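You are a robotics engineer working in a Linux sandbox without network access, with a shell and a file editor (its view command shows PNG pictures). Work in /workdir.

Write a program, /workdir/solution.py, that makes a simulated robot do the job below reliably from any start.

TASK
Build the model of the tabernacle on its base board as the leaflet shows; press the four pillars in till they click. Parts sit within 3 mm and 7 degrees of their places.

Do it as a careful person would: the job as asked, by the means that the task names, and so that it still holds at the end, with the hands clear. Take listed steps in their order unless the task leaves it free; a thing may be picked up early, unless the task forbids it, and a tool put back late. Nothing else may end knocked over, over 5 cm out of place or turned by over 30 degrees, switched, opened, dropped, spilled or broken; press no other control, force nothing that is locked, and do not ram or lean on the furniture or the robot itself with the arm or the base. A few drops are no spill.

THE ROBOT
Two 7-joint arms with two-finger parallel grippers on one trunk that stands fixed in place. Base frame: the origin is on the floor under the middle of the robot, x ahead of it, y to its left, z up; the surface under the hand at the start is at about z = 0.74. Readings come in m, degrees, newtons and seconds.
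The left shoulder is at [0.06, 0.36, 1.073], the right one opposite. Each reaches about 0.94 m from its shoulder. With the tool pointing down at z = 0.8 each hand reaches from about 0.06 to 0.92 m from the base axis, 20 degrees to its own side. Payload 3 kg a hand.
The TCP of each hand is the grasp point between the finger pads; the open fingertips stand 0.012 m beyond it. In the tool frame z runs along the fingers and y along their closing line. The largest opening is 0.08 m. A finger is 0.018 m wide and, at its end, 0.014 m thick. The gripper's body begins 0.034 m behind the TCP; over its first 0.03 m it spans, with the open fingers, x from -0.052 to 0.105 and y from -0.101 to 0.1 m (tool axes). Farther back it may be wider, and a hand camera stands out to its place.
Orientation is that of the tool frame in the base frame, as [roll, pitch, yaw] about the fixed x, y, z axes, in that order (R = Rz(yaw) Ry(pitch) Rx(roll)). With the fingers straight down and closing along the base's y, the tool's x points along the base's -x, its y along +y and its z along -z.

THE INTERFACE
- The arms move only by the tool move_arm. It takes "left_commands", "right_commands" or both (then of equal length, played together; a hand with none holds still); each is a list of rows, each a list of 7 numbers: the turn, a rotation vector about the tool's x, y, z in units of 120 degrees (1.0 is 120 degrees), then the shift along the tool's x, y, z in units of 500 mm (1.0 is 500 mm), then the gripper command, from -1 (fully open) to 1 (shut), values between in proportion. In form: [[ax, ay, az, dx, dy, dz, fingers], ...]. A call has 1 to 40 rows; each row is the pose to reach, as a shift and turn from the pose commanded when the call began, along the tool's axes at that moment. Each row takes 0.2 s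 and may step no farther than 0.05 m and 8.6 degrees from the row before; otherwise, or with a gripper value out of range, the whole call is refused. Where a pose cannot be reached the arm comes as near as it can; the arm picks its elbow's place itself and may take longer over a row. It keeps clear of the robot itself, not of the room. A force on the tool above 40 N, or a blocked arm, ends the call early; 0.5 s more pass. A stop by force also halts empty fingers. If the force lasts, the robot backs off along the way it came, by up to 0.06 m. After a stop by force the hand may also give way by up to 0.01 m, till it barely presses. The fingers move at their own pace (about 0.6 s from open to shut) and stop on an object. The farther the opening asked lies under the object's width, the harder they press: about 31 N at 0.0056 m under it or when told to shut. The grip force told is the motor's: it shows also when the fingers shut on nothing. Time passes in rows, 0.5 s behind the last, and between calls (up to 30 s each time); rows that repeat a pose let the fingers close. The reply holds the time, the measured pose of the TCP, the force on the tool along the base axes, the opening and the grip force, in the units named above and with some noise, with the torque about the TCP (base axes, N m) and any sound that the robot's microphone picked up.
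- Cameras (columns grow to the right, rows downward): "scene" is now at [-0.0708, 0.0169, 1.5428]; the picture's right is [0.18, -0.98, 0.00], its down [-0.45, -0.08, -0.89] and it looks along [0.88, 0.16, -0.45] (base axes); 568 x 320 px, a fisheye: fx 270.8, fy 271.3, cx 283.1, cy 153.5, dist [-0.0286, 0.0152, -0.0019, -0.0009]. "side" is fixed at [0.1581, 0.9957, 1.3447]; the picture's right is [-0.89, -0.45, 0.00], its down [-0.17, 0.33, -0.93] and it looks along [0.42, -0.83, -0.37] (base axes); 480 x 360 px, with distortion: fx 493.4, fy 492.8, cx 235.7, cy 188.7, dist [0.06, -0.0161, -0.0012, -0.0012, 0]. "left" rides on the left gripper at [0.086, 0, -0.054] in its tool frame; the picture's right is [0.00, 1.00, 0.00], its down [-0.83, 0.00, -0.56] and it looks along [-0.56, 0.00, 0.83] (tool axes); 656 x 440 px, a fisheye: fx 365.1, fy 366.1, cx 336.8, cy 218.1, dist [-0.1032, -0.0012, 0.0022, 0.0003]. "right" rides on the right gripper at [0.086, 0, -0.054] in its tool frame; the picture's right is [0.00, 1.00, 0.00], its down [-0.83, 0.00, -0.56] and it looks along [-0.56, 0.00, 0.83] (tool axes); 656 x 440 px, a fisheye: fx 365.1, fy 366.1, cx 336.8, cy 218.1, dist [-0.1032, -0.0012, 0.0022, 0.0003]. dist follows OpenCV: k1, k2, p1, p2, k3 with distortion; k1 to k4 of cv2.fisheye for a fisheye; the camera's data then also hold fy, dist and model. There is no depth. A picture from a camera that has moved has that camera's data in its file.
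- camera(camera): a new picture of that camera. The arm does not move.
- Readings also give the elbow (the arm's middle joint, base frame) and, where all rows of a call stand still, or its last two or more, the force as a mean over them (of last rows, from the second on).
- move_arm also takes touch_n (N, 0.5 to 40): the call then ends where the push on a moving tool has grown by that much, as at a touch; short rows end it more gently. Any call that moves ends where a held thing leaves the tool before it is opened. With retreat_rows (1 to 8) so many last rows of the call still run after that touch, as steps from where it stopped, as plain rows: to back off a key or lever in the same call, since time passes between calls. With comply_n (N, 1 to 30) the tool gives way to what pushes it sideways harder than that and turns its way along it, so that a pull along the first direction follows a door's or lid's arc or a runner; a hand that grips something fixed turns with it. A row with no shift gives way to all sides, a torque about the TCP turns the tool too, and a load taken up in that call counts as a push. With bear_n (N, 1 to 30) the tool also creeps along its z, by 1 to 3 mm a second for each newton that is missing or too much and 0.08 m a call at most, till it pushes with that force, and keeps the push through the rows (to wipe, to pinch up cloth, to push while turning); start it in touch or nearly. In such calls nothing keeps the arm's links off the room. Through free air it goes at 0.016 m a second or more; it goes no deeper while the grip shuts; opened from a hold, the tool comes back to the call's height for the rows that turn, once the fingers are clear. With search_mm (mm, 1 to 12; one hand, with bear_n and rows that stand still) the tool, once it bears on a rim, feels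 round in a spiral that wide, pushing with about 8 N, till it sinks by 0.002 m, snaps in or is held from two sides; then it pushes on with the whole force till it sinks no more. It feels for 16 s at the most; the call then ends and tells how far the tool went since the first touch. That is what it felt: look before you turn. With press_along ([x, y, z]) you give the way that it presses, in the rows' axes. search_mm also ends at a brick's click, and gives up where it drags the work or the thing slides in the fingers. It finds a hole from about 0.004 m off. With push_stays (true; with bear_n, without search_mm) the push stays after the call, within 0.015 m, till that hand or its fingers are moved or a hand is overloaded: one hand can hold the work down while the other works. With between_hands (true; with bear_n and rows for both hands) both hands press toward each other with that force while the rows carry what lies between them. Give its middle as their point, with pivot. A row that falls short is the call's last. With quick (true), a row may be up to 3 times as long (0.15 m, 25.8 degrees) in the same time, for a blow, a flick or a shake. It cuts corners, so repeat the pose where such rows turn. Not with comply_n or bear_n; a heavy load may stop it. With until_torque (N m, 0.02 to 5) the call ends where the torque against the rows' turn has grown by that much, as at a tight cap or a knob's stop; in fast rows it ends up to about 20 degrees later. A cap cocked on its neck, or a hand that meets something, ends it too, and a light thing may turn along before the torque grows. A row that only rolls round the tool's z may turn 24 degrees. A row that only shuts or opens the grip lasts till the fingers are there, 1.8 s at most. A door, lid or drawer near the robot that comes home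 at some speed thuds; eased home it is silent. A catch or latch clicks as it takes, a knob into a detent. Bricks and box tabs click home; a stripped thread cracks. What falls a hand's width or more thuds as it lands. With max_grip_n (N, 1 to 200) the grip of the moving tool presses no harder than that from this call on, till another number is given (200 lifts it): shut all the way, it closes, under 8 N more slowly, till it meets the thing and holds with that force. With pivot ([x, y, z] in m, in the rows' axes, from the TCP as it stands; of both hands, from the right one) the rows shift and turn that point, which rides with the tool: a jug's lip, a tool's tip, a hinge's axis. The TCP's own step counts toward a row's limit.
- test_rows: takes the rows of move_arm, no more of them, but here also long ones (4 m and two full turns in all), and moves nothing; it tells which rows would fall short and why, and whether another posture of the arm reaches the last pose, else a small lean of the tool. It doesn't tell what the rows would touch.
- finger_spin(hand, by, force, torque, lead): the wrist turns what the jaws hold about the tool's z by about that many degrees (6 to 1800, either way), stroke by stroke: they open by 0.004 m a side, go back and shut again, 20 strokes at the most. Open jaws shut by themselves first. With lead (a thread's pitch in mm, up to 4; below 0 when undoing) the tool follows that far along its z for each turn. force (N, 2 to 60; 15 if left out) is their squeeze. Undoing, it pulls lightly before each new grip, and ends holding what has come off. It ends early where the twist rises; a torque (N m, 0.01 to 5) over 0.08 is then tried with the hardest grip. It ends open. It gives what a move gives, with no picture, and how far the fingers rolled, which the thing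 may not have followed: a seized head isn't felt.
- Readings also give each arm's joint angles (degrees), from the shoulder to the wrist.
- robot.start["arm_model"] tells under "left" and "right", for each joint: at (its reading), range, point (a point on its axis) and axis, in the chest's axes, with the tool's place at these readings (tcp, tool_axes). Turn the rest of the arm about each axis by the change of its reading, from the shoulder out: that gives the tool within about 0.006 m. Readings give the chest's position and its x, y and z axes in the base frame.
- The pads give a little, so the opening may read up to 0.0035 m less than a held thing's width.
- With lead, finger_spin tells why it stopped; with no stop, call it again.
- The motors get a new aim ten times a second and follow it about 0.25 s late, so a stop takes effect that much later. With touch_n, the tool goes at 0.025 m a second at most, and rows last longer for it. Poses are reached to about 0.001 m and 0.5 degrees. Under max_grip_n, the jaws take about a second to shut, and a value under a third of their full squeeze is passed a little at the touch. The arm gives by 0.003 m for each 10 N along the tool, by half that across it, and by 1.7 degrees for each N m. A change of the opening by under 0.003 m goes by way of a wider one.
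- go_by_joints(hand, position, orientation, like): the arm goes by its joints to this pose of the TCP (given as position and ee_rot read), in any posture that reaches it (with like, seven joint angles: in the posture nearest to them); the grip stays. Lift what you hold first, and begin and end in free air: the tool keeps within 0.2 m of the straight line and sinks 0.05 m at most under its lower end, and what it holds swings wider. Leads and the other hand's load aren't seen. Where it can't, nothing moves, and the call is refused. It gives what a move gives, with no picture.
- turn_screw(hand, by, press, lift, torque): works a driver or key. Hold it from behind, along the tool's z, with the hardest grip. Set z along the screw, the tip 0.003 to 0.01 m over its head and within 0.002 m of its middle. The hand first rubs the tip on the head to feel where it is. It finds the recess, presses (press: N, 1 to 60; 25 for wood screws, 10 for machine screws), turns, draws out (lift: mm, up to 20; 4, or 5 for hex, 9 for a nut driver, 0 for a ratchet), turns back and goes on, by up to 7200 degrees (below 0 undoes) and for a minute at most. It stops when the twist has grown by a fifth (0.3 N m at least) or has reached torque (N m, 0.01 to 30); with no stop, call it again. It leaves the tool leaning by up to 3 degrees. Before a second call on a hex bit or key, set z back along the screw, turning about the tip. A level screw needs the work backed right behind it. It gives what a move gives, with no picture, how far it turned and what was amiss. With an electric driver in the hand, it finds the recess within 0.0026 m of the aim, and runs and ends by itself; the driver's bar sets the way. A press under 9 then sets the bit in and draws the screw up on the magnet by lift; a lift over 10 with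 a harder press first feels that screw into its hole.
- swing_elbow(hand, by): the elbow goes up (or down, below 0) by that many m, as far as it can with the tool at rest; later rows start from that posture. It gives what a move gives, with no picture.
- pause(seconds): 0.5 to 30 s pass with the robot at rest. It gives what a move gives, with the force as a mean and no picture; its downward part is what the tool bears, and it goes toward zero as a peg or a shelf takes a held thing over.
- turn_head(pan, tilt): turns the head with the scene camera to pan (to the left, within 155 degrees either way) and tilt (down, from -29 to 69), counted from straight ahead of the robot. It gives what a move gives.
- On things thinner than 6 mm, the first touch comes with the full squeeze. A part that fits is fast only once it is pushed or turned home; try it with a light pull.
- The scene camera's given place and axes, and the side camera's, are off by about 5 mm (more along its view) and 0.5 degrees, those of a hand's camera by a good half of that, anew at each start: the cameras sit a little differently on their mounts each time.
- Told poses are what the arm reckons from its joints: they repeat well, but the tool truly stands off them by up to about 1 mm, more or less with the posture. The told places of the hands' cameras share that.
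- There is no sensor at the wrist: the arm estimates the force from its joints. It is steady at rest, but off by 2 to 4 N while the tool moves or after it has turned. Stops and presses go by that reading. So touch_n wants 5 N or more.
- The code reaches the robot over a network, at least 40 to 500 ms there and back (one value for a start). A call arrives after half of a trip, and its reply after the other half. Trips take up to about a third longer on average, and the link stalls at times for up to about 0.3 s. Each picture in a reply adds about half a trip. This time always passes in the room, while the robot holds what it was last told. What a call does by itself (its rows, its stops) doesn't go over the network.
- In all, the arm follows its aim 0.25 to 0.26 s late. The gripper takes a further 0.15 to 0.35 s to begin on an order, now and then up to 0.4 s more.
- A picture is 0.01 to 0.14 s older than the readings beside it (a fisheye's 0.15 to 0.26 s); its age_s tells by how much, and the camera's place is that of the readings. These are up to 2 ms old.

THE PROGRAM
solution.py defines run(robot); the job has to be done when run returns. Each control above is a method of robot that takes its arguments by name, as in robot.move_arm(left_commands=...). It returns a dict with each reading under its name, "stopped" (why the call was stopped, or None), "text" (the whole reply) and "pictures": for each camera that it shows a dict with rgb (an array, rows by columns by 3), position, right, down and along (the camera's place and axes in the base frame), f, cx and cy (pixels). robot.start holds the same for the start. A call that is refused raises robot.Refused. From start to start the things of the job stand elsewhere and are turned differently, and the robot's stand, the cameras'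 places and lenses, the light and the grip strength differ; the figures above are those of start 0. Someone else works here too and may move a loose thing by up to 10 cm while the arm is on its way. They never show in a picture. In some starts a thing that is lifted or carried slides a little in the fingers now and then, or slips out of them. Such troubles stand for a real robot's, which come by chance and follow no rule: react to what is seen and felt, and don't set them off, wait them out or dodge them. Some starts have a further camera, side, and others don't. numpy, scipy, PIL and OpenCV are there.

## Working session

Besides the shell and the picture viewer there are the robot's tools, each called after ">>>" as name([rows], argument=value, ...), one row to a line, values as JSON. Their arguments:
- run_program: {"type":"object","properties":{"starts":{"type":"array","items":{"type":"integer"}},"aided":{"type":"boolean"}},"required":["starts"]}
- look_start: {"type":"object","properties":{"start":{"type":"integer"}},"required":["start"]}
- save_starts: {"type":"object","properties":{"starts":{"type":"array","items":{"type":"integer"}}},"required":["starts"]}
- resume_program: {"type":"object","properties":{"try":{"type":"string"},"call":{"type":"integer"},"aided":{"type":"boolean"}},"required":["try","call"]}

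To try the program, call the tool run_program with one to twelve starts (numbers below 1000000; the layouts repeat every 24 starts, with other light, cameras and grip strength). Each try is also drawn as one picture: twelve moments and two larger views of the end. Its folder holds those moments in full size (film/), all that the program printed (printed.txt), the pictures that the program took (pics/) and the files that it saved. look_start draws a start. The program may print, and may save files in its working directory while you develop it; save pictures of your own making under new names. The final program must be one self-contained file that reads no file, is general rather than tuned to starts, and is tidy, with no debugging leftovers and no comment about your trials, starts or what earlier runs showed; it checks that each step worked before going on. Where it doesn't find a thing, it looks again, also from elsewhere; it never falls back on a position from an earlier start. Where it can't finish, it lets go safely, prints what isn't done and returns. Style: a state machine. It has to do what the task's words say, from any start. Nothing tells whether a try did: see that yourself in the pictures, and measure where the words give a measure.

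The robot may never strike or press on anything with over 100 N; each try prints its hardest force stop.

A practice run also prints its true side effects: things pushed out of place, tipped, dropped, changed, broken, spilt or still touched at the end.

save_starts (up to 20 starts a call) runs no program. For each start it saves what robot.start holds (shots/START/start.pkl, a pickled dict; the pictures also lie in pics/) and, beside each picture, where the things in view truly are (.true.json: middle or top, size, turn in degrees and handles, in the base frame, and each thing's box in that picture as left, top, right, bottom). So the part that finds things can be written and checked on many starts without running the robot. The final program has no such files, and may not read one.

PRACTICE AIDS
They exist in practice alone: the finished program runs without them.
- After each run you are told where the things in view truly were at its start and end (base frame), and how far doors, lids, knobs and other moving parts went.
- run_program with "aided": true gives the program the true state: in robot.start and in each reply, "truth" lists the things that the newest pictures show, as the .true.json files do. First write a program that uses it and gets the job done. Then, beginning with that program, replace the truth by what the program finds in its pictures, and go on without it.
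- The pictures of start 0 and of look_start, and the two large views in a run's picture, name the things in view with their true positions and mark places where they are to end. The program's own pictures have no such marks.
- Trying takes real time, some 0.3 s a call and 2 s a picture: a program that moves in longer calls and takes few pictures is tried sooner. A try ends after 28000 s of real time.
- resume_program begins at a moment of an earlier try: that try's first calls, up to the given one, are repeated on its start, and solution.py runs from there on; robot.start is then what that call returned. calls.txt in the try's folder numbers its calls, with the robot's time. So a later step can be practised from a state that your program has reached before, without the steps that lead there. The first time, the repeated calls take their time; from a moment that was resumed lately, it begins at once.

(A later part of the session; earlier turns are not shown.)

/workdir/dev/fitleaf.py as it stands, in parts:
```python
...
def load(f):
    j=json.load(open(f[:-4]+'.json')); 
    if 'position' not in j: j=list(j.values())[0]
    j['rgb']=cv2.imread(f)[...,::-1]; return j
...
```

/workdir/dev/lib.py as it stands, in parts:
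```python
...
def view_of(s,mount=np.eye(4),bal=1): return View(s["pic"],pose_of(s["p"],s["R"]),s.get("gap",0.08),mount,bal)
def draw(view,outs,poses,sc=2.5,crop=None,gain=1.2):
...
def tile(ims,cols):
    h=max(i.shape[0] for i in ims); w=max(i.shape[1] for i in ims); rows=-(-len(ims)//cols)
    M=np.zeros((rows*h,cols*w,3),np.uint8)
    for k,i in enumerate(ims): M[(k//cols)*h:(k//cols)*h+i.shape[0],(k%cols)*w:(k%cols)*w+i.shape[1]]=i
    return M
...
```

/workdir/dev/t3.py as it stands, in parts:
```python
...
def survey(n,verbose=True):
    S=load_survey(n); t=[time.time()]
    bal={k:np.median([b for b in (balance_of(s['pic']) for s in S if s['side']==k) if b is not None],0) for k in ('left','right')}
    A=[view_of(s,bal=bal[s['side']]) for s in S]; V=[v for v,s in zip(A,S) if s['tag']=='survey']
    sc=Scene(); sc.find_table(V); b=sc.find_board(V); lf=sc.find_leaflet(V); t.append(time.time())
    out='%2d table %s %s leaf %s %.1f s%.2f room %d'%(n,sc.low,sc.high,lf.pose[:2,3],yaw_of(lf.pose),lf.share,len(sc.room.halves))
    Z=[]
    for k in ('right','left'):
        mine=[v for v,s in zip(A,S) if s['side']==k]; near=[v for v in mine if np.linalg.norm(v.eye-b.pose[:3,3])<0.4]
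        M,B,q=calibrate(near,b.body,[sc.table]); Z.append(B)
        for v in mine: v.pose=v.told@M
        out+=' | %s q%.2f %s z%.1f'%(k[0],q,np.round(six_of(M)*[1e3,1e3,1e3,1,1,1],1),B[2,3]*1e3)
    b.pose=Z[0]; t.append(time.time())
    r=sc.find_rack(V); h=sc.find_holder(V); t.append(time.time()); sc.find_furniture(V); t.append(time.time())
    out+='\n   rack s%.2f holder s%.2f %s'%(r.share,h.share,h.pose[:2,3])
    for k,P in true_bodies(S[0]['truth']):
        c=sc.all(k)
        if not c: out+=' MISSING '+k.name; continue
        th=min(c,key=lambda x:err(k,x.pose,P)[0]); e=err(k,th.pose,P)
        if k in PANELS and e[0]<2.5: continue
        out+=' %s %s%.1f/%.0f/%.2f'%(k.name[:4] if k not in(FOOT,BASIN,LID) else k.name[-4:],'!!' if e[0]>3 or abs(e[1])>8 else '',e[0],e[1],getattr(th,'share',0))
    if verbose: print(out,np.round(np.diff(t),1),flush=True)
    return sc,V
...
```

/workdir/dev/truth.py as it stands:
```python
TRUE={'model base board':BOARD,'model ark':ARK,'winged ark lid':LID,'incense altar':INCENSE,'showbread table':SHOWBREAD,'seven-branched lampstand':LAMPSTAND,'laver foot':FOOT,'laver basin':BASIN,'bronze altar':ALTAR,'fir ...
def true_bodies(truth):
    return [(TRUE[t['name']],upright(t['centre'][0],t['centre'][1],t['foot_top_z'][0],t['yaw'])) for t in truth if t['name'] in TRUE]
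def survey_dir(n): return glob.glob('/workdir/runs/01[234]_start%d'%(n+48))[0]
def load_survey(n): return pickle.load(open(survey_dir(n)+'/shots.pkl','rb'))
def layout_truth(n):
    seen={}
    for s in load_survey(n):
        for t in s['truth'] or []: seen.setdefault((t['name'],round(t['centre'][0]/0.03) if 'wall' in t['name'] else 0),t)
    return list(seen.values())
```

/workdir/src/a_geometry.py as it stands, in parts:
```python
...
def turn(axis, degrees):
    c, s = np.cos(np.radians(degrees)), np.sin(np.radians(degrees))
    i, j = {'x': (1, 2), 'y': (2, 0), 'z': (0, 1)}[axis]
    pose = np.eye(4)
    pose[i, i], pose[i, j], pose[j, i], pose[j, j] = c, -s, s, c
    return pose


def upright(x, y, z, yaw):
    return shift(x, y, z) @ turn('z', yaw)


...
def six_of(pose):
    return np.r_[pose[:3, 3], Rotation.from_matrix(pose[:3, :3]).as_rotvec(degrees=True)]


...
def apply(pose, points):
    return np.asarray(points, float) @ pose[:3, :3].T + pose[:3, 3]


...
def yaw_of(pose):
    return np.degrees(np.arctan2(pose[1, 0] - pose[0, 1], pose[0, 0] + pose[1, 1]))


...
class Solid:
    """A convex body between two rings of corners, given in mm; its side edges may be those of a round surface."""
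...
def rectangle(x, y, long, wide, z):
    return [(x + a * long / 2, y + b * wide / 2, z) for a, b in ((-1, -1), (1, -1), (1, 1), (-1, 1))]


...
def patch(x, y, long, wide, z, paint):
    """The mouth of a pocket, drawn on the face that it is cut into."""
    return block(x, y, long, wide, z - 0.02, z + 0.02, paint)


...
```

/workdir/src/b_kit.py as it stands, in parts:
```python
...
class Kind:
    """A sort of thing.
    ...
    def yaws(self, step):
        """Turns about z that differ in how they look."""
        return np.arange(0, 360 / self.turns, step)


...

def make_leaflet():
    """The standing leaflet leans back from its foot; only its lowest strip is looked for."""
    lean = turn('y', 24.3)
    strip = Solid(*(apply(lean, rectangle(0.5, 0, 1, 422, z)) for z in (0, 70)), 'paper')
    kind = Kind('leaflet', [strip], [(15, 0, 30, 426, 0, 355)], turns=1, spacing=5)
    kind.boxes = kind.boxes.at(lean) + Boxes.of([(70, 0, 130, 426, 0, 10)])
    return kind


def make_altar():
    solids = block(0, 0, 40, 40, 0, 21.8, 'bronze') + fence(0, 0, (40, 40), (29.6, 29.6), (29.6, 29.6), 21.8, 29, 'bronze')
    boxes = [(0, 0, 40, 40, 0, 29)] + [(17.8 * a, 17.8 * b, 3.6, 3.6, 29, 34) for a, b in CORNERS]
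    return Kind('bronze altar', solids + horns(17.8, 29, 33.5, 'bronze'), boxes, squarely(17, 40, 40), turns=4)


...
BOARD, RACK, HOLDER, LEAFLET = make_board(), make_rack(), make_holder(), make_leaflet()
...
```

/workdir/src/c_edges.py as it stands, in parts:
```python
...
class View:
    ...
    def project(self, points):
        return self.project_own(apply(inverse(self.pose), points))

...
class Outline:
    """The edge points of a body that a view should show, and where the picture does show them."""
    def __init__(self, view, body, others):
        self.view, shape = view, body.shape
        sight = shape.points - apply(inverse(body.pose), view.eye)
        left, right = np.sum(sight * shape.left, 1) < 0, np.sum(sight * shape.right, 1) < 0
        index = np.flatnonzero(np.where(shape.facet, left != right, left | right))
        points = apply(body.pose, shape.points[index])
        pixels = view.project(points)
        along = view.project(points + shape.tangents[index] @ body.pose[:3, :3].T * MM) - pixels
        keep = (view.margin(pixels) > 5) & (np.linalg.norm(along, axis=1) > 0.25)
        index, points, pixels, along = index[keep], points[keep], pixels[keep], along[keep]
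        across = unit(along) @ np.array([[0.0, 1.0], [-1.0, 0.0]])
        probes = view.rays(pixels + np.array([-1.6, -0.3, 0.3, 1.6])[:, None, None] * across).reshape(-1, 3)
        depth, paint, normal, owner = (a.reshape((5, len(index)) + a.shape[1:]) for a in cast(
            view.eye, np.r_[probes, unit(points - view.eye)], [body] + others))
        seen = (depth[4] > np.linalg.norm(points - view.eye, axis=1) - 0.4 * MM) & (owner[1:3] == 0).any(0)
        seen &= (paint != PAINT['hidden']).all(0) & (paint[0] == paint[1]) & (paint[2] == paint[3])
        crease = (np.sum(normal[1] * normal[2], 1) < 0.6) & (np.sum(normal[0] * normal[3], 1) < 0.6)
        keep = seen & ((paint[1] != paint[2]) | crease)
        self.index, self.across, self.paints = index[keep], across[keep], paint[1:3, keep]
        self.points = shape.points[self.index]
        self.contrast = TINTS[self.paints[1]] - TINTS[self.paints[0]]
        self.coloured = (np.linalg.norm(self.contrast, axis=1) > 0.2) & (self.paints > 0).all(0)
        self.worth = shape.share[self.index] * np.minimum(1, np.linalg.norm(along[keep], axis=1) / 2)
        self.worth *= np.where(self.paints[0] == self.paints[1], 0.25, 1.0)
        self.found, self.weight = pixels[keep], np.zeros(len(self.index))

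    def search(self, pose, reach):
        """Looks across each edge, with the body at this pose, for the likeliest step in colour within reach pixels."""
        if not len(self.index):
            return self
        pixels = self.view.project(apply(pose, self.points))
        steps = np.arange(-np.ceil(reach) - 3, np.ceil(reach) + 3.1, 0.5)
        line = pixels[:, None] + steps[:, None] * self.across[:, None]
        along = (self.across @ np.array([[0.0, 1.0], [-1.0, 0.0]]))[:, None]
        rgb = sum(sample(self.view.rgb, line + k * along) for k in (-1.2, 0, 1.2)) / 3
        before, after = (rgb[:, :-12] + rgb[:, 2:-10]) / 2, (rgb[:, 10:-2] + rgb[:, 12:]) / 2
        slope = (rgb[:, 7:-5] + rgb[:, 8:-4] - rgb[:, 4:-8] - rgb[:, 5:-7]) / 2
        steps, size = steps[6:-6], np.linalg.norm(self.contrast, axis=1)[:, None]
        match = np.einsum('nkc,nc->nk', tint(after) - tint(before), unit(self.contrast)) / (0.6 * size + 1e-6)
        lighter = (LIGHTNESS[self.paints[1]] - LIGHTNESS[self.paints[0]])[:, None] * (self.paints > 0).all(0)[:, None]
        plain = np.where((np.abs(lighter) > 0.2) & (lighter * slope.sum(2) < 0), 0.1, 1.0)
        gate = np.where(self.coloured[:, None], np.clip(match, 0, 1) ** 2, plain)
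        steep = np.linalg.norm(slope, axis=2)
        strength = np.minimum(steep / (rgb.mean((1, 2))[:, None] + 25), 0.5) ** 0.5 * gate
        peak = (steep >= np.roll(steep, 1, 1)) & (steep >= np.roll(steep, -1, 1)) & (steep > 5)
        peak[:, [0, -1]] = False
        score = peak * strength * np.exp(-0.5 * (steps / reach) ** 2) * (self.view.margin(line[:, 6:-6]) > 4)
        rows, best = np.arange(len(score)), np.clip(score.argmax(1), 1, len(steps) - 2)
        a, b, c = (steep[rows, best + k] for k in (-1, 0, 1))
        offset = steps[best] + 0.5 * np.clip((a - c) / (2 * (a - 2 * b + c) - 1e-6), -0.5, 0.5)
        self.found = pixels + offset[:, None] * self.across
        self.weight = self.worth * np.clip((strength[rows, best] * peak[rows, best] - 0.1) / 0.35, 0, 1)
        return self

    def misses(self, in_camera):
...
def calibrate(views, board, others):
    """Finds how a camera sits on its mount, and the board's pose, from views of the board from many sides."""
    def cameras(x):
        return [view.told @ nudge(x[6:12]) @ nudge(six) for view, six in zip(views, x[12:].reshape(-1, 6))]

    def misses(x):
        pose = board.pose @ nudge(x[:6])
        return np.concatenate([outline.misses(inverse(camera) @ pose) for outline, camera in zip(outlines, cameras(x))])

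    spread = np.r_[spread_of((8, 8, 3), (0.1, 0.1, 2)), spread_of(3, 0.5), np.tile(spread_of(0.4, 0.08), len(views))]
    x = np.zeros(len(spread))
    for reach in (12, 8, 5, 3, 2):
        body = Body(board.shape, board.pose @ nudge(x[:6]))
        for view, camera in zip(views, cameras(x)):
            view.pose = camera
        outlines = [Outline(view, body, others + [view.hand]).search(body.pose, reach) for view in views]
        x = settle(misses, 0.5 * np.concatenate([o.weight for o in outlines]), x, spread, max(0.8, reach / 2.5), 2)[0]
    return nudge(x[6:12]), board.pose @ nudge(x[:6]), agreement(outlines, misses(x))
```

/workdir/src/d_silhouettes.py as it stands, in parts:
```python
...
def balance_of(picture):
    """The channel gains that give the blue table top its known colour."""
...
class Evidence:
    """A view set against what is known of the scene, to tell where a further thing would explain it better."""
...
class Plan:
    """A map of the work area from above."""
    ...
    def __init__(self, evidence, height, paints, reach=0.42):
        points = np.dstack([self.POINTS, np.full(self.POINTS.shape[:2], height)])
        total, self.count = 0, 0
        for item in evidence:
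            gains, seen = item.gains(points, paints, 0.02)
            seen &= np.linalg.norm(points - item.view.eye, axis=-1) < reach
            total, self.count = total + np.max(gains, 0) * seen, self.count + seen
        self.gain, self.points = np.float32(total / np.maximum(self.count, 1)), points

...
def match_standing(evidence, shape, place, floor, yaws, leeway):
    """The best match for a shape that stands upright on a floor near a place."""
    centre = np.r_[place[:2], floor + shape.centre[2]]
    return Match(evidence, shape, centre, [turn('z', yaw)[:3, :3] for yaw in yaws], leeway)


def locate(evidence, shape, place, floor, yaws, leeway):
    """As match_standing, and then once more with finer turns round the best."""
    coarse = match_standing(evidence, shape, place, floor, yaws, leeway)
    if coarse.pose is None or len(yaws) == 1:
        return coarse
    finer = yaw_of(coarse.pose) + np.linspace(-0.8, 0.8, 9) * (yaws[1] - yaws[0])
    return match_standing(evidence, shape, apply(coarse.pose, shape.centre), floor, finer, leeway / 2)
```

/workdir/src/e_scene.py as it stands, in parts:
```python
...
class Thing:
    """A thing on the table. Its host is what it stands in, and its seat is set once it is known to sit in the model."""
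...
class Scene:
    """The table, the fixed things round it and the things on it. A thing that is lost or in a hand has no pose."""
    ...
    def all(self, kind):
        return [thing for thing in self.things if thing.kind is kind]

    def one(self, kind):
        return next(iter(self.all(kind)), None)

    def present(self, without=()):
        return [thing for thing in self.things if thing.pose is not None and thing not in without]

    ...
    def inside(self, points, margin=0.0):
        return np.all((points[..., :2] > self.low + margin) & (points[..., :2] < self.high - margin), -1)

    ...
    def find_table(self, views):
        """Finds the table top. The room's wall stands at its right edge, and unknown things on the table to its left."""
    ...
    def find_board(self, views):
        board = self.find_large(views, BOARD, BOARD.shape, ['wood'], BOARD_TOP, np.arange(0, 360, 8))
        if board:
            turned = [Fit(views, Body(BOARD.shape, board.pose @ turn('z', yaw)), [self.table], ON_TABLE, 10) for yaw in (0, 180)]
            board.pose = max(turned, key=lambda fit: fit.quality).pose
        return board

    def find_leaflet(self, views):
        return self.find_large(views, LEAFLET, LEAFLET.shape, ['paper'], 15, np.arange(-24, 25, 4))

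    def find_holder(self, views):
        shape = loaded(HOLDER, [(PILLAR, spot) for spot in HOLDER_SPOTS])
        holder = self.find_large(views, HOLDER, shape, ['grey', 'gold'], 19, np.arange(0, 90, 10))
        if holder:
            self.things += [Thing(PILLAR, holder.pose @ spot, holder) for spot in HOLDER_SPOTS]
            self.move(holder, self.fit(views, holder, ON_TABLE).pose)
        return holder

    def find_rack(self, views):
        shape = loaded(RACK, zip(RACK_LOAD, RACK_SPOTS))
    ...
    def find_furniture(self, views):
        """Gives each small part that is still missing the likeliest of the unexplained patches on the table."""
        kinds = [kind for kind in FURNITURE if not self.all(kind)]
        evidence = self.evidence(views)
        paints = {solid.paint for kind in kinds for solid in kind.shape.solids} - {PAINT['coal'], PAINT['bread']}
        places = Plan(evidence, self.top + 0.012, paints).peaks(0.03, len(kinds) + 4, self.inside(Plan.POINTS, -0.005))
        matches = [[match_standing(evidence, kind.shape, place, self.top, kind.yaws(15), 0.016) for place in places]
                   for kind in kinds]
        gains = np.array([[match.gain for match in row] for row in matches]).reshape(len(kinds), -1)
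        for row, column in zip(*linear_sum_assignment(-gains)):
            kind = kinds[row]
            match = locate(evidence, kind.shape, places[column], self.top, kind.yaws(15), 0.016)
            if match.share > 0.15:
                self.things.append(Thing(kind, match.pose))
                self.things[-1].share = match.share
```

```bash
cd /workdir && python - <<'EOF'
s=open('src/d_silhouettes.py').read()
s=s.replace("total + np.max(gains, 0) * seen","total + np.max(gains, 0).clip(0) * seen")
open('src/d_silhouettes.py','w').write(s)
s=open('src/c_edges.py').read()
s=s.replace('''        self.worth *= np.where(self.paints[0] == self.paints[1], 0.25, 1.0)
''','''        self.worth *= np.where(self.paints[0] == self.paints[1], 0.25, 1.0)
        self.outer = (owner[1] != owner[2])[keep] & self.coloured
''')
s=s.replace('''        self.weight = self.worth * np.clip((strength[rows, best] * peak[rows, best] - 0.1) / 0.35, 0, 1)
''','''        self.weight = self.worth * np.clip((strength[rows, best] * peak[rows, best] - 0.1) / 0.35, 0, 1)
        self.weight *= np.where(self.outer | (reach < 6), 1.0, 0.1)
''')
s=s.replace("for reach in (12, 8, 5, 3, 2):","for reach in (16, 10, 6, 4, 3, 2):")
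open('src/c_edges.py','w').write(s)
s=open('src/b_kit.py').read()
s=s.replace("for z in (0, 70)), 'paper')","for z in (0, 16)), 'paper')").replace("Kind('leaflet', [strip],","Kind('leaflet', [strip] + patch(-7, 0, 14, 422, 0, 'table'),")
s=s.replace("only its lowest strip is looked for","what is looked for is its white margin and the table before it")
open('src/b_kit.py','w').write(s)
s=open('src/e_scene.py').read()
a=s.index("    def find_leaflet"); b=s.index("    def find_holder")
s=s[:a]+'''    def find_leaflet(self, views):
        """Finds the leaflet that stands behind the board."""
        board = self.one(BOARD)
        evidence = [Evidence(view, [board.body]) for view in views]
        match = locate(evidence, LEAFLET.shape, board.pose[:3, 3] + (0.12, 0, 0), self.top, np.arange(-20, 21, 2), 0.12)
        if match.share < 0.15:
            return None
        self.things.append(Thing(LEAFLET, match.pose))
        self.things[-1].share = match.share
        return self.things[-1]

'''+s[b:]
open('src/e_scene.py','w').write(s)
EOF
export OMP_NUM_THREADS=1 OPENBLAS_NUM_THREADS=1; (python dev/t3.py "range(0,6)" > /tmp/a.txt 2>&1 &  python dev/t3.py "range(6,12)" > /tmp/b.txt 2>&1; wait); cat /tmp/a.txt /tmp/b.txt
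```

```text
Traceback (most recent call last):
  File "/workdir/dev/t3.py", line 31, in <module>
    sc,V=survey(n)
         ~~~~~~^^^
  File "/workdir/dev/t3.py", line 11, in survey
    out='%2d table %s %s leaf %s %.1f s%.2f room %d'%(n,sc.low,sc.high,lf.pose[:2,3],yaw_of(lf.pose),lf.share,len(sc.room.halves))
                                                                       ^^^^^^^
AttributeError: 'NoneType' object has no attribute 'pose'
Traceback (most recent call last):
  File "/workdir/dev/t3.py", line 31, in <module>
    sc,V=survey(n)
         ~~~~~~^^^
  File "/workdir/dev/t3.py", line 11, in survey
    out='%2d table %s %s leaf %s %.1f s%.2f room %d'%(n,sc.low,sc.high,lf.pose[:2,3],yaw_of(lf.pose),lf.share,len(sc.room.halves))
                                                                       ^^^^^^^
AttributeError: 'NoneType' object has no attribute 'pose'
```

```bash
cd /workdir && python - <<'EOF'
s=open('src/b_kit.py').read()
a=s.index("def make_leaflet"); b=s.index("def make_altar")
s=s[:a]+'''def make_leaflet():
    """The leaflet stands on its foot and leans back."""
    lean = turn('y', 24.3)
    sheet = Solid(*(apply(lean, rectangle(0.5, 0, 1, 422, z)) for z in (0, 350)), 'unknown')
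    kind = Kind('leaflet', [sheet], [(30, 0, 60, 430, 0, 355)], turns=1, spacing=50)
    kind.boxes = kind.boxes.at(lean)
    return kind


'''+s[b:]
open('src/b_kit.py','w').write(s)
s=open('src/e_scene.py').read()
a=s.index("    def find_leaflet"); b=s.index("    def find_holder")
s=s[:a]+'''    def find_leaflet(self, views):
        """Finds the leaflet's foot: the long line behind the board where the table ends and white paper begins."""
        board = self.one(BOARD)
        evidence = [Evidence(view, [board.body]) for view in views]
        blue, white = (Plan(evidence, self.top, [PAINT[paint]]).gain > 0.2 for paint in ('table', 'paper'))
        line = Plan.POINTS[np.roll(blue, 1, 0) & np.roll(white, -1, 0) & self.inside(Plan.POINTS, 0.03)]
        line = line[(line[:, 0] > board.pose[0, 3]) & (np.abs(line[:, 1] - board.pose[1, 3]) < 0.3)]
        if len(line) < 60:
            return None
        line = line[np.abs(line[:, 0] - np.median(line[:, 0])) < 0.012]
        slope, offset = np.polyfit(line[:, 1], line[:, 0], 1)
        middle = np.percentile(line[:, 1], (1, 99)).mean()
        self.things.append(Thing(LEAFLET, upright(offset + slope * middle, middle, self.top, -np.degrees(slope))))
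        self.things[-1].share = np.ptp(np.percentile(line[:, 1], (1, 99)))
        return self.things[-1]

'''+s[b:]
open('src/e_scene.py','w').write(s)
EOF
export OMP_NUM_THREADS=1 OPENBLAS_NUM_THREADS=1; (python dev/t3.py "range(0,6)" > /tmp/a.txt 2>&1 &  python dev/t3.py "range(6,12)" > /tmp/b.txt 2>&1; wait); cat /tmp/a.txt /tmp/b.txt
```

```text
 0 table [ 0.527 -0.542] [1.031 0.262] leaf [ 0.854 -0.174] -0.7 s0.41 room 5 | r q0.84 [-1.8 -3.4  3.9  0.1  0.1 -0. ] z740.4 | l q0.84 [-0.7  2.6 -3.7 -0.2  0.1 -0.2] z740.6
   rack s0.32 holder s0.61 [ 0.602 -0.372] base 1.0/0/0.62 ark 2.2/0/0.51  lid 1.0/0/0.54 ince 1.0/3/0.47 show 1.0/2/0.48 lamp 1.0/-3/0.39 foot !!505.8/0/0.86 asin 1.0/0/0.40 bron 1.0/-1/0.63 fire 1.4/0/0.34 [4.9 3.3 2.8 5. ]
 1 table [ 0.527 -0.587] [1.043 0.214] leaf [ 0.86  -0.185] -0.1 s0.41 room 8 | r q0.87 [ 2.   1.4 -1.7 -0.1 -0.  -0.1] z740.3 | l q0.82 [ 2.3  2.1 -2.  -0.5 -0.1 -0.1] z739.8
   rack s0.43 holder s0.59 [ 0.605 -0.326] base 0.8/-0/0.66 ark 1.4/0/0.44  lid 1.4/1/0.57 ince 1.4/-2/0.46 show 1.0/0/0.61 lamp 1.4/-1/0.44 foot !!561.7/0/0.71 asin 1.0/0/0.37 bron 1.4/0/0.56 fire 0.0/1/0.37 [4.7 3.6 3.2 4.9]
 2 table [ 0.578 -0.635] [1.037 0.166] leaf [ 0.903 -0.209] -2.0 s0.41 room 10 | r q0.86 [-0.2 -0.1 -5.4  0.1  0.  -0. ] z740.3 | l q0.79 [ 0.5  1.8  0.4  0.2  0.5 -0.9] z740.5
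   rack s0.40 holder s0.59 [ 0.659 -0.416] base 0.5/1/0.66 ark 1.4/-1/0.55  lid 2.0/-1/0.56 ince 1.4/0/0.49 show 1.4/0/0.51 lamp 2.0/2/0.45 foot !!488.4/0/0.79 asin 2.8/0/0.30 bron 2.8/-2/0.57 fire !!141.2/35/0.33 [4.5 2.8 3.4 4.9]
 3 table [ 0.575 -0.53 ] [1.034 0.265] leaf [ 0.893 -0.121] 0.1 s0.41 room 5 | r q0.83 [ 0.6 -0.2 -4.6 -0.1 -0.2  0.1] z740.4 | l q0.81 [ 0.3 -3.3  5.6 -0.2 -0.1  0.2] z740.4
   rack s0.32 holder s0.55 [ 0.651 -0.375] base 1.4/0/0.64 ark 1.4/0/0.46  lid 1.0/-4/0.48 ince 1.0/5/0.33 show 1.0/-2/0.42 lamp 1.0/-2/0.33 foot !!283.6/0/0.76 asin 1.0/0/0.30 bron 0.0/-1/0.61 fire 0.0/1/0.28 [4.5 2.6 2.4 4.8]
 4 table [ 0.521 -0.593] [1.034 0.217] leaf [ 0.863 -0.186] 1.3 s0.41 room 7 | r q0.83 [-3.5  2.9  5.9 -0.1  0.3  0. ] z740.6 | l q0.62 [-0.4 -2.   2.1  0.2  0.6 -1. ] z736.1
   rack s0.41 holder s0.58 [ 0.612 -0.396] base 0.6/-0/0.68 ark 0.0/0/0.56  lid 1.4/0/0.54 ince 1.0/0/0.50 show 1.0/1/0.49 lamp 1.4/0/0.43 foot !!579.6/0/0.82 asin !!145.5/0/0.27 bron 1.0/1/0.63 fire !!134.0/-4/0.27 [4.5 4.1 3.2 4.7]
 5 table [ 0.53  -0.644] [1.037 0.166] leaf [ 0.862 -0.25 ] -0.7 s0.41 room 8 | r q0.87 [-0.3 -2.1  5.4  0.1  0.2  0.1] z740.9 | l q0.79 [ 1.8 -1.1 -2.2  0.  -0.1  0.4] z741.0
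   rack s0.42 holder s0.56 [ 0.618 -0.485] base 0.6/0/0.66 ark 1.0/1/0.49  lid 1.0/2/0.55 ince 0.0/-6/0.44 show 0.0/3/0.46 lamp 0.0/3/0.38 foot !!606.3/0/0.79 asin !!109.0/0/0.23 bron 1.4/0/0.62 fire !!3.2/5/0.37 shor 2.5/0/0.00 long 2.5/0/0.00 purp 2.5/0/0.00 [4.5 3.7 3.5 5. ]
 6 table [ 0.527 -0.542] [1.031 0.268] leaf [ 0.853 -0.127] 0.5 s0.40 room 5 | r q0.83 [ 0.1 -1.7  1.  -0.3 -0.   0. ] z740.9 | l q0.83 [ 1.5  2.  -0.8  0.1  0.2  0.1] z740.5
   rack s0.42 holder s0.62 [ 0.618 -0.379] base 1.2/0/0.69 ark 1.0/0/0.50  lid 1.4/3/0.45 ince 1.4/-2/0.51 show 0.0/0/0.56 lamp 1.4/-1/0.36 foot !!353.0/0/0.78 asin 2.2/0/0.23 bron 1.4/2/0.61 fire 1.4/3/0.35 [4.8 3.6 3.2 5.2]
 7 table [ 0.527 -0.635] [1.043 0.166] leaf [ 0.849 -0.254] 0.3 s0.41 room 10 | r q0.85 [ 0.3  1.4 -3.   0.   0.1 -0. ] z739.8 | l q0.79 [-0.1 -1.2 -0.5 -0.4  0.1 -0.2] z740.1
   rack s0.40 holder s0.41 [ 0.688 -0.503] base 0.8/0/0.67 ark 0.0/-1/0.51  lid 0.0/0/0.58 ince 1.0/-8/0.54 show 0.0/-1/0.56 lamp 2.2/1/0.47 foot !!562.1/0/0.72 asin 1.0/0/0.43 bron 1.0/0/0.53 fire 1.4/-2/0.33 shor 2.7/0/0.00 [4.5 2.9 3.4 4.6]
 8 table [ 0.527 -0.59 ] [1.034 0.214] leaf [ 0.858 -0.183] 0.5 s0.40 room 7 | r q0.87 [ 2.6 -0.4 -0.3 -0.   0.2 -0.1] z739.9 | l q0.83 [-0.9 -0.5 -5.  -0.   0.   0.3] z739.6
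   rack s0.44 holder s0.55 [ 0.634 -0.414] base 0.6/-0/0.68 ark 1.0/1/0.51  lid 0.0/-2/0.51 ince 2.0/1/0.47 show 0.0/-1/0.56 lamp 1.0/0/0.49 foot !!370.5/0/0.68 asin 0.0/0/0.41 bron 1.0/2/0.44 fire 0.0/1/0.34 end  !!3.1/-0/0.00 shor 2.9/-0/0.00 shor !!3.1/-0/0.00 long !!3.2/-0/0.00 [4.6 3.9 3.2 4.7]
 9 table [ 0.527 -0.59 ] [1.04  0.214] leaf [ 0.851 -0.205] -0.9 s0.41 room 7 | r q0.84 [ 1.3 -0.2  0.7 -0.1 -0.   0.2] z740.9 | l q0.83 [-3.1  1.  -5.8  0.1  0.7 -0.2] z740.9
   rack s0.44 holder s0.58 [ 0.611 -0.415] base 0.3/0/0.68 ark 1.0/-1/0.53  lid 1.4/-1/0.60 ince 1.0/2/0.48 show 2.0/-1/0.49 lamp 1.0/1/0.50 foot !!633.0/0/0.74 asin 1.0/0/0.35 bron 2.0/0/0.44 fire !!183.5/3/0.33 [4.4 3.5 2.6 4.5]
10 table [ 0.53  -0.593] [1.043 0.22 ] leaf [ 0.862 -0.215] -1.5 s0.40 room 8 | r q0.88 [ 2.6 -1.8  0.8  0.   0.1  0.3] z740.4 | l q0.84 [ 0.7  2.6 -1.4 -0.3  0.4  0. ] z741.5
   rack s0.46 holder s0.59 [ 0.688 -0.433] base 0.8/-0/0.65 ark 1.0/1/0.47  lid 1.4/0/0.55 ince 2.0/-2/0.43 show 1.0/-2/0.52 lamp 1.0/3/0.41 foot !!391.7/0/0.83 asin !!63.8/0/0.31 bron 2.2/1/0.61 fire 1.0/-2/0.32 end  !!3.3/-0/0.00 shor !!3.4/-0/0.00 shor !!3.0/-0/0.00 long !!3.2/-0/0.00 long !!3.6/-0/0.00 purp !!3.4/-0/0.00 [4.8 4.2 3.1 4.7]
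11 table [ 0.527 -0.542] [1.034 0.265] leaf [ 0.86  -0.129] -0.5 s0.41 room 5 | r q0.87 [ 5.1 -1.4  0.3 -0.1 -0.1  0.3] z740.6 | l q0.84 [ 1.   0.3  1.5  0.1  0.1 -0.2] z741.2
   rack s0.41 holder s0.59 [ 0.618 -0.377] base 0.3/0/0.63 ark 1.0/0/0.49  lid 1.0/-1/0.52 ince 0.0/4/0.45 show 0.0/-1/0.55 lamp 1.4/-7/0.36 foot !!708.8/0/0.75 asin 1.0/0/0.28 bron 1.4/2/0.58 fire 1.0/4/0.32 [4.7 3.7 3.3 5.2]
```

```bash
cd /workdir && cat > dev/t4.py <<'EOF'
import sys; sys.path.insert(0,'dev')
from lib import *
n=int(sys.argv[1]); k=sys.argv[2]
S=load_survey(n); bal={k:np.median([b for b in (balance_of(s['pic']) for s in S if s['side']==k) if b is not None],0) for k in ('left','right')}
A=[view_of(s,bal=bal[s['side']]) for s in S]; V=[v for v,s in zip(A,S) if s['tag']=='survey']
sc=Scene(); sc.find_table(V); b=sc.find_board(V); print(b.pose[:3,3],yaw_of(b.pose))
near=[v for v,s in zip(A,S) if s['side']==k and np.linalg.norm(v.eye-b.pose[:3,3])<0.4]
O=[Outline(v,b.body,[sc.table,v.hand]).search(b.pose,16) for v in near]
ims=[]
for v,o in zip(near,O):
    im=draw(v,[],[],1); px=v.project(apply(b.pose,o.points))
    for p,f,w,ou in zip(px,o.found,o.weight,o.outer):
        if ou: cv2.line(im,tuple(np.int32(p)),tuple(np.int32(f)),(0,255,0) if w>0 else (0,0,255),1)
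    ims.append(im)
cv2.imwrite('v/a.png',tile(ims[-6:],3))
EOF
python dev/t4.py 4 left
```

```text
[ 0.76  -0.153  0.742] -87.1778975830072
```

View /workdir/v/a.png

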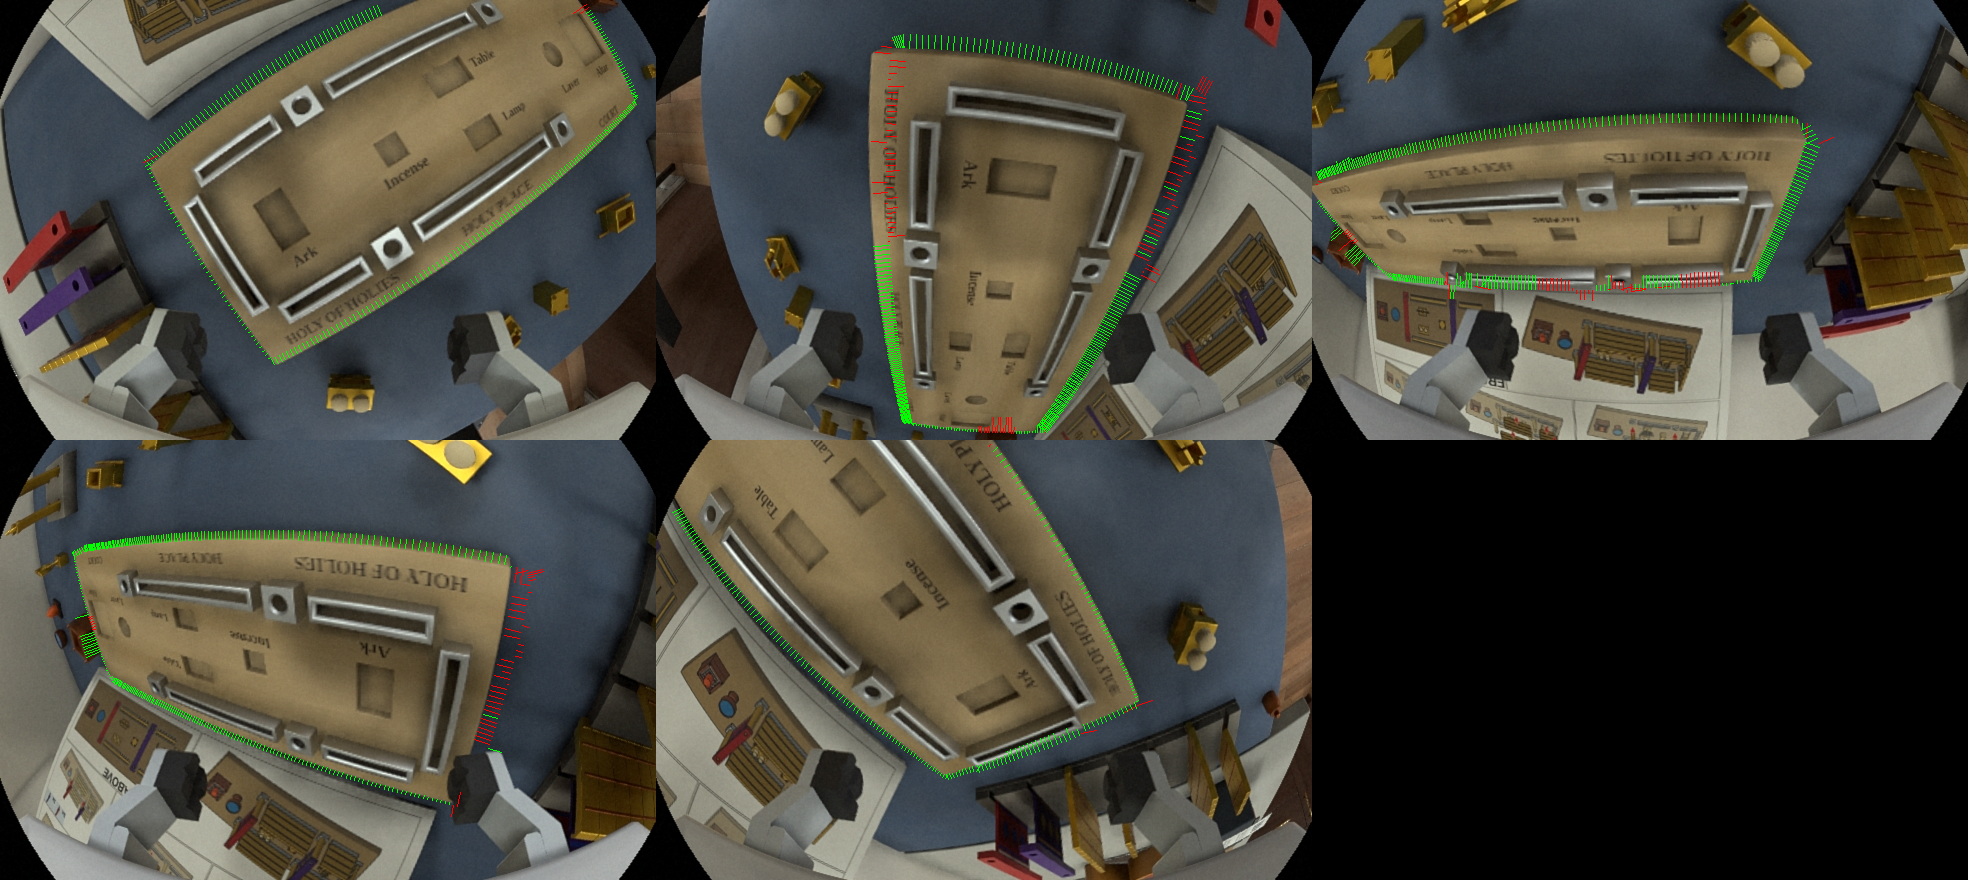

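```bash
cd /workdir && python - <<'EOF'
s=open('src/c_edges.py').read()
s=s.replace("for reach in (16, 10, 6, 4, 3, 2):","for reach in (30, 18, 10, 6, 4, 3, 2):")
s=s.replace("np.where(self.outer | (reach < 6), 1.0, 0.1)","np.where(self.outer, 1.0, min(1.0, (4 / reach) ** 3))")
open('src/c_edges.py','w').write(s)
s=open('src/e_scene.py').read()
a=s.index("        matches = [[match_standing(evidence, kind.shape")
s=s[:a]+'''        matches = [(kind, match_standing(evidence, kind.shape, place, self.top, kind.yaws(15), 0.016))
                   for kind in kinds for place in places]
        for kind, match in sorted(matches, key=lambda pair: -pair[1].gain):
            if match.share < 0.15 or self.all(kind):
                continue
            if all(np.linalg.norm(match.pose[:2, 3] - thing.pose[:2, 3]) > 0.022 for thing in self.present()):
                match = locate(evidence, kind.shape, match.pose[:3, 3], self.top, kind.yaws(15), 0.008)
                self.things.append(Thing(kind, match.pose))
                self.things[-1].share = match.share
'''
open('src/e_scene.py','w').write(s)
s=open('dev/t3.py').read()
s=s.replace("Z.append(B)","Z.append(B); b.pose=B").replace("if k in PANELS and e[0]<2.5: continue","if e[0]<2.9 and abs(e[1])<7 and getattr(th,'share',1)>0.3: continue")
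s=s.replace("out='%2d table %s %s leaf %s %.1f s%.2f room %d'%(n,sc.low,sc.high,lf.pose[:2,3],yaw_of(lf.pose),lf.share,len(sc.room.halves))","out='%2d leaf %s %.1f'%(n,lf.pose[:2,3]-sc.low,yaw_of(lf.pose))")
s=s.replace("out+=' | %s q%.2f %s z%.1f'%(k[0],q,np.round(six_of(M)*[1e3,1e3,1e3,1,1,1],1),B[2,3]*1e3)","out+=' %s q%.2f z%.1f'%(k[0],q,B[2,3]*1e3)").replace("out+='\\n   rack s%.2f holder s%.2f %s'%(r.share,h.share,h.pose[:2,3])","out+=' rack %.2f holder %.2f'%(r.share,h.share)").replace(",np.round(np.diff(t),1),",",")
open('dev/t3.py','w').write(s)
EOF
export OMP_NUM_THREADS=1 OPENBLAS_NUM_THREADS=1; (python dev/t3.py "range(0,12)" > /tmp/a.txt 2>&1 &  python dev/t3.py "range(12,24)" > /tmp/b.txt 2>&1; wait); cat /tmp/a.txt /tmp/b.txt
```

```text
 0 leaf [0.327 0.368] -0.7 r q0.84 z740.4 l q0.83 z740.4 rack 0.32 holder 0.61
 1 leaf [0.333 0.402] -0.1 r q0.87 z740.3 l q0.82 z739.9 rack 0.43 holder 0.59
 2 leaf [0.325 0.426] -2.0 r q0.86 z740.3 l q0.79 z740.6 rack 0.41 holder 0.59 fire 2.8/-1/0.19
 3 leaf [0.318 0.409] 0.1 r q0.83 z740.4 l q0.81 z740.7 rack 0.32 holder 0.55 asin 1.0/0/0.30 fire 0.0/-2/0.28
 4 leaf [0.342 0.406] 1.3 r q0.83 z740.5 l q0.83 z740.7 rack 0.42 holder 0.58 asin 1.0/0/0.21 fire 2.2/5/0.29
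 5 leaf [0.332 0.394] -0.7 r q0.87 z740.9 l q0.79 z740.5 rack 0.42 holder 0.56 asin 1.0/0/0.18 fire !!3.2/5/0.37
 6 leaf [0.326 0.415] 0.5 r q0.83 z740.9 l q0.83 z740.5 rack 0.42 holder 0.62 asin 2.2/0/0.23
 7 leaf [0.322 0.381] 0.3 r q0.85 z739.8 l q0.79 z740.5 rack 0.40 holder 0.41 ince 1.0/-8/0.54
 8 leaf [0.331 0.407] 0.5 r q0.87 z739.9 l q0.83 z739.7 rack 0.44 holder 0.55 end  3.0/-0/0.00 shor 3.0/-0/0.00 long !!3.1/-0/0.00
 9 leaf [0.324 0.386] -0.9 r q0.84 z740.9 l q0.83 z740.8 rack 0.44 holder 0.58
10 leaf [0.332 0.378] -1.5 r q0.88 z740.4 l q0.84 z741.2 rack 0.46 holder 0.59 asin 1.0/0/0.27 end  !!3.3/-0/0.00 shor !!3.5/-0/0.00 shor !!3.1/-0/0.00 long !!3.3/-0/0.00 long !!3.7/-0/0.00 purp !!3.4/-0/0.00
11 leaf [0.333 0.413] -0.5 r q0.87 z740.6 l q0.84 z741.0 rack 0.41 holder 0.59 lamp 1.4/-7/0.36 asin 1.0/0/0.28
12 leaf [0.332 0.384] 1.0 r q0.86 z740.3 l q0.84 z740.0 rack 0.44 holder 0.49 ince 1.4/8/0.43
13 leaf [0.332 0.402] -0.1 r q0.88 z740.4 l q0.83 z740.6 rack 0.43 holder 0.54
14 leaf [0.34  0.378] 0.3 r q0.88 z738.8 l q0.81 z740.4 rack 0.45 holder 0.49
15 leaf [0.331 0.401] -0.4 r q0.86 z740.4 l q0.83 z740.5 rack 0.43 holder 0.57
16 leaf [0.33  0.423] 0.3 r q0.87 z740.5 l q0.81 z740.4 rack 0.43 holder 0.55 ince 0.0/-7/0.48 asin 1.0/0/0.28
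17 leaf [0.332 0.41 ] -1.5 r q0.88 z740.3 l q0.83 z740.8 rack 0.44 holder 0.59 ince !!1.4/9/0.51 show !!3.6/-2/0.56
18 leaf [0.333 0.403] 0.2 r q0.86 z740.6 l q0.84 z740.5 rack 0.45 holder 0.55 ince 0.0/7/0.39
19 leaf [0.335 0.4  ] -0.2 r q0.86 z740.5 l q0.83 z740.9 rack 0.38 holder 0.52
20 leaf [0.33  0.401] -0.1 r q0.87 z740.0 l q0.83 z739.4 rack 0.40 holder 0.44 show !!3.2/0/0.50
21 leaf [0.331 0.402] 0.8 r q0.84 z740.2 l q0.83 z740.2 rack 0.47 holder 0.59
22 leaf [0.332 0.401] -0.2 r q0.88 z740.4 l q0.81 z740.5 rack 0.41 holder 0.60 ince 0.0/8/0.40
23 leaf [0.338 0.398] 0.4 r q0.85 z740.1 l q0.79 z740.5 rack 0.45 holder 0.56 asin 1.4/0/0.26
```

```bash
cd /workdir
python - <<'EOF'
import pickle,numpy as np
np.set_printoptions(precision=3,suppress=True,linewidth=200)
d=pickle.load(open('shots/0/start.pkl','rb'))
for s in ('left','right'):
    m=d['arm_model'][s]
    for k in m: print(s,k,np.array(m[k]).round(3).tolist())
print([k for k in d]); print(d['left_position'],d['left_ee_rot'],d['chest axes'])
EOF
cat runs/014_start61/calls.txt | head -8
```

```text
left at [10.4, 13.04, 5.9, 110.4, -1.61, 56.54, 17.07]
left range [[-164.0, 164.0], [-99.0, 99.0], [-164.0, 164.0], [6.0, 174.0], [-164.0, 164.0], [-33.0, 179.0], [-209.0, 119.0]]
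left point [[0.06, 0.36, 0.0], [0.06, 0.36, 0.0], [0.13, 0.347, 0.308], [0.207, 0.324, 0.289], [0.558, 0.219, 0.147], [0.558, 0.219, 0.147], [0.642, 0.194, 0.04]]
left axis [[0.0, 0.0, -1.0], [0.181, 0.984, 0.0], [-0.222, 0.041, -0.974], [0.278, 0.96, -0.023], [-0.799, 0.244, 0.55], [0.293, 0.956, 0.0], [-0.002, 0.0, 1.0]]
1 2.1 s go_by_joints
2 4.0 s go_by_joints
3 5.1 s pause
4 5.1 s camera
5 7.3 s go_by_joints
6 8.4 s pause
7 8.5 s camera
8 13.6 s go_by_jointsTraceback (most recent call last):
  File "<stdin>", line 6, in <module>
numpy._core._exceptions._UFuncOutputCastingError: Cannot cast ufunc 'multiply' output from dtype('float64') to dtype('bool') with casting rule 'same_kind'
```

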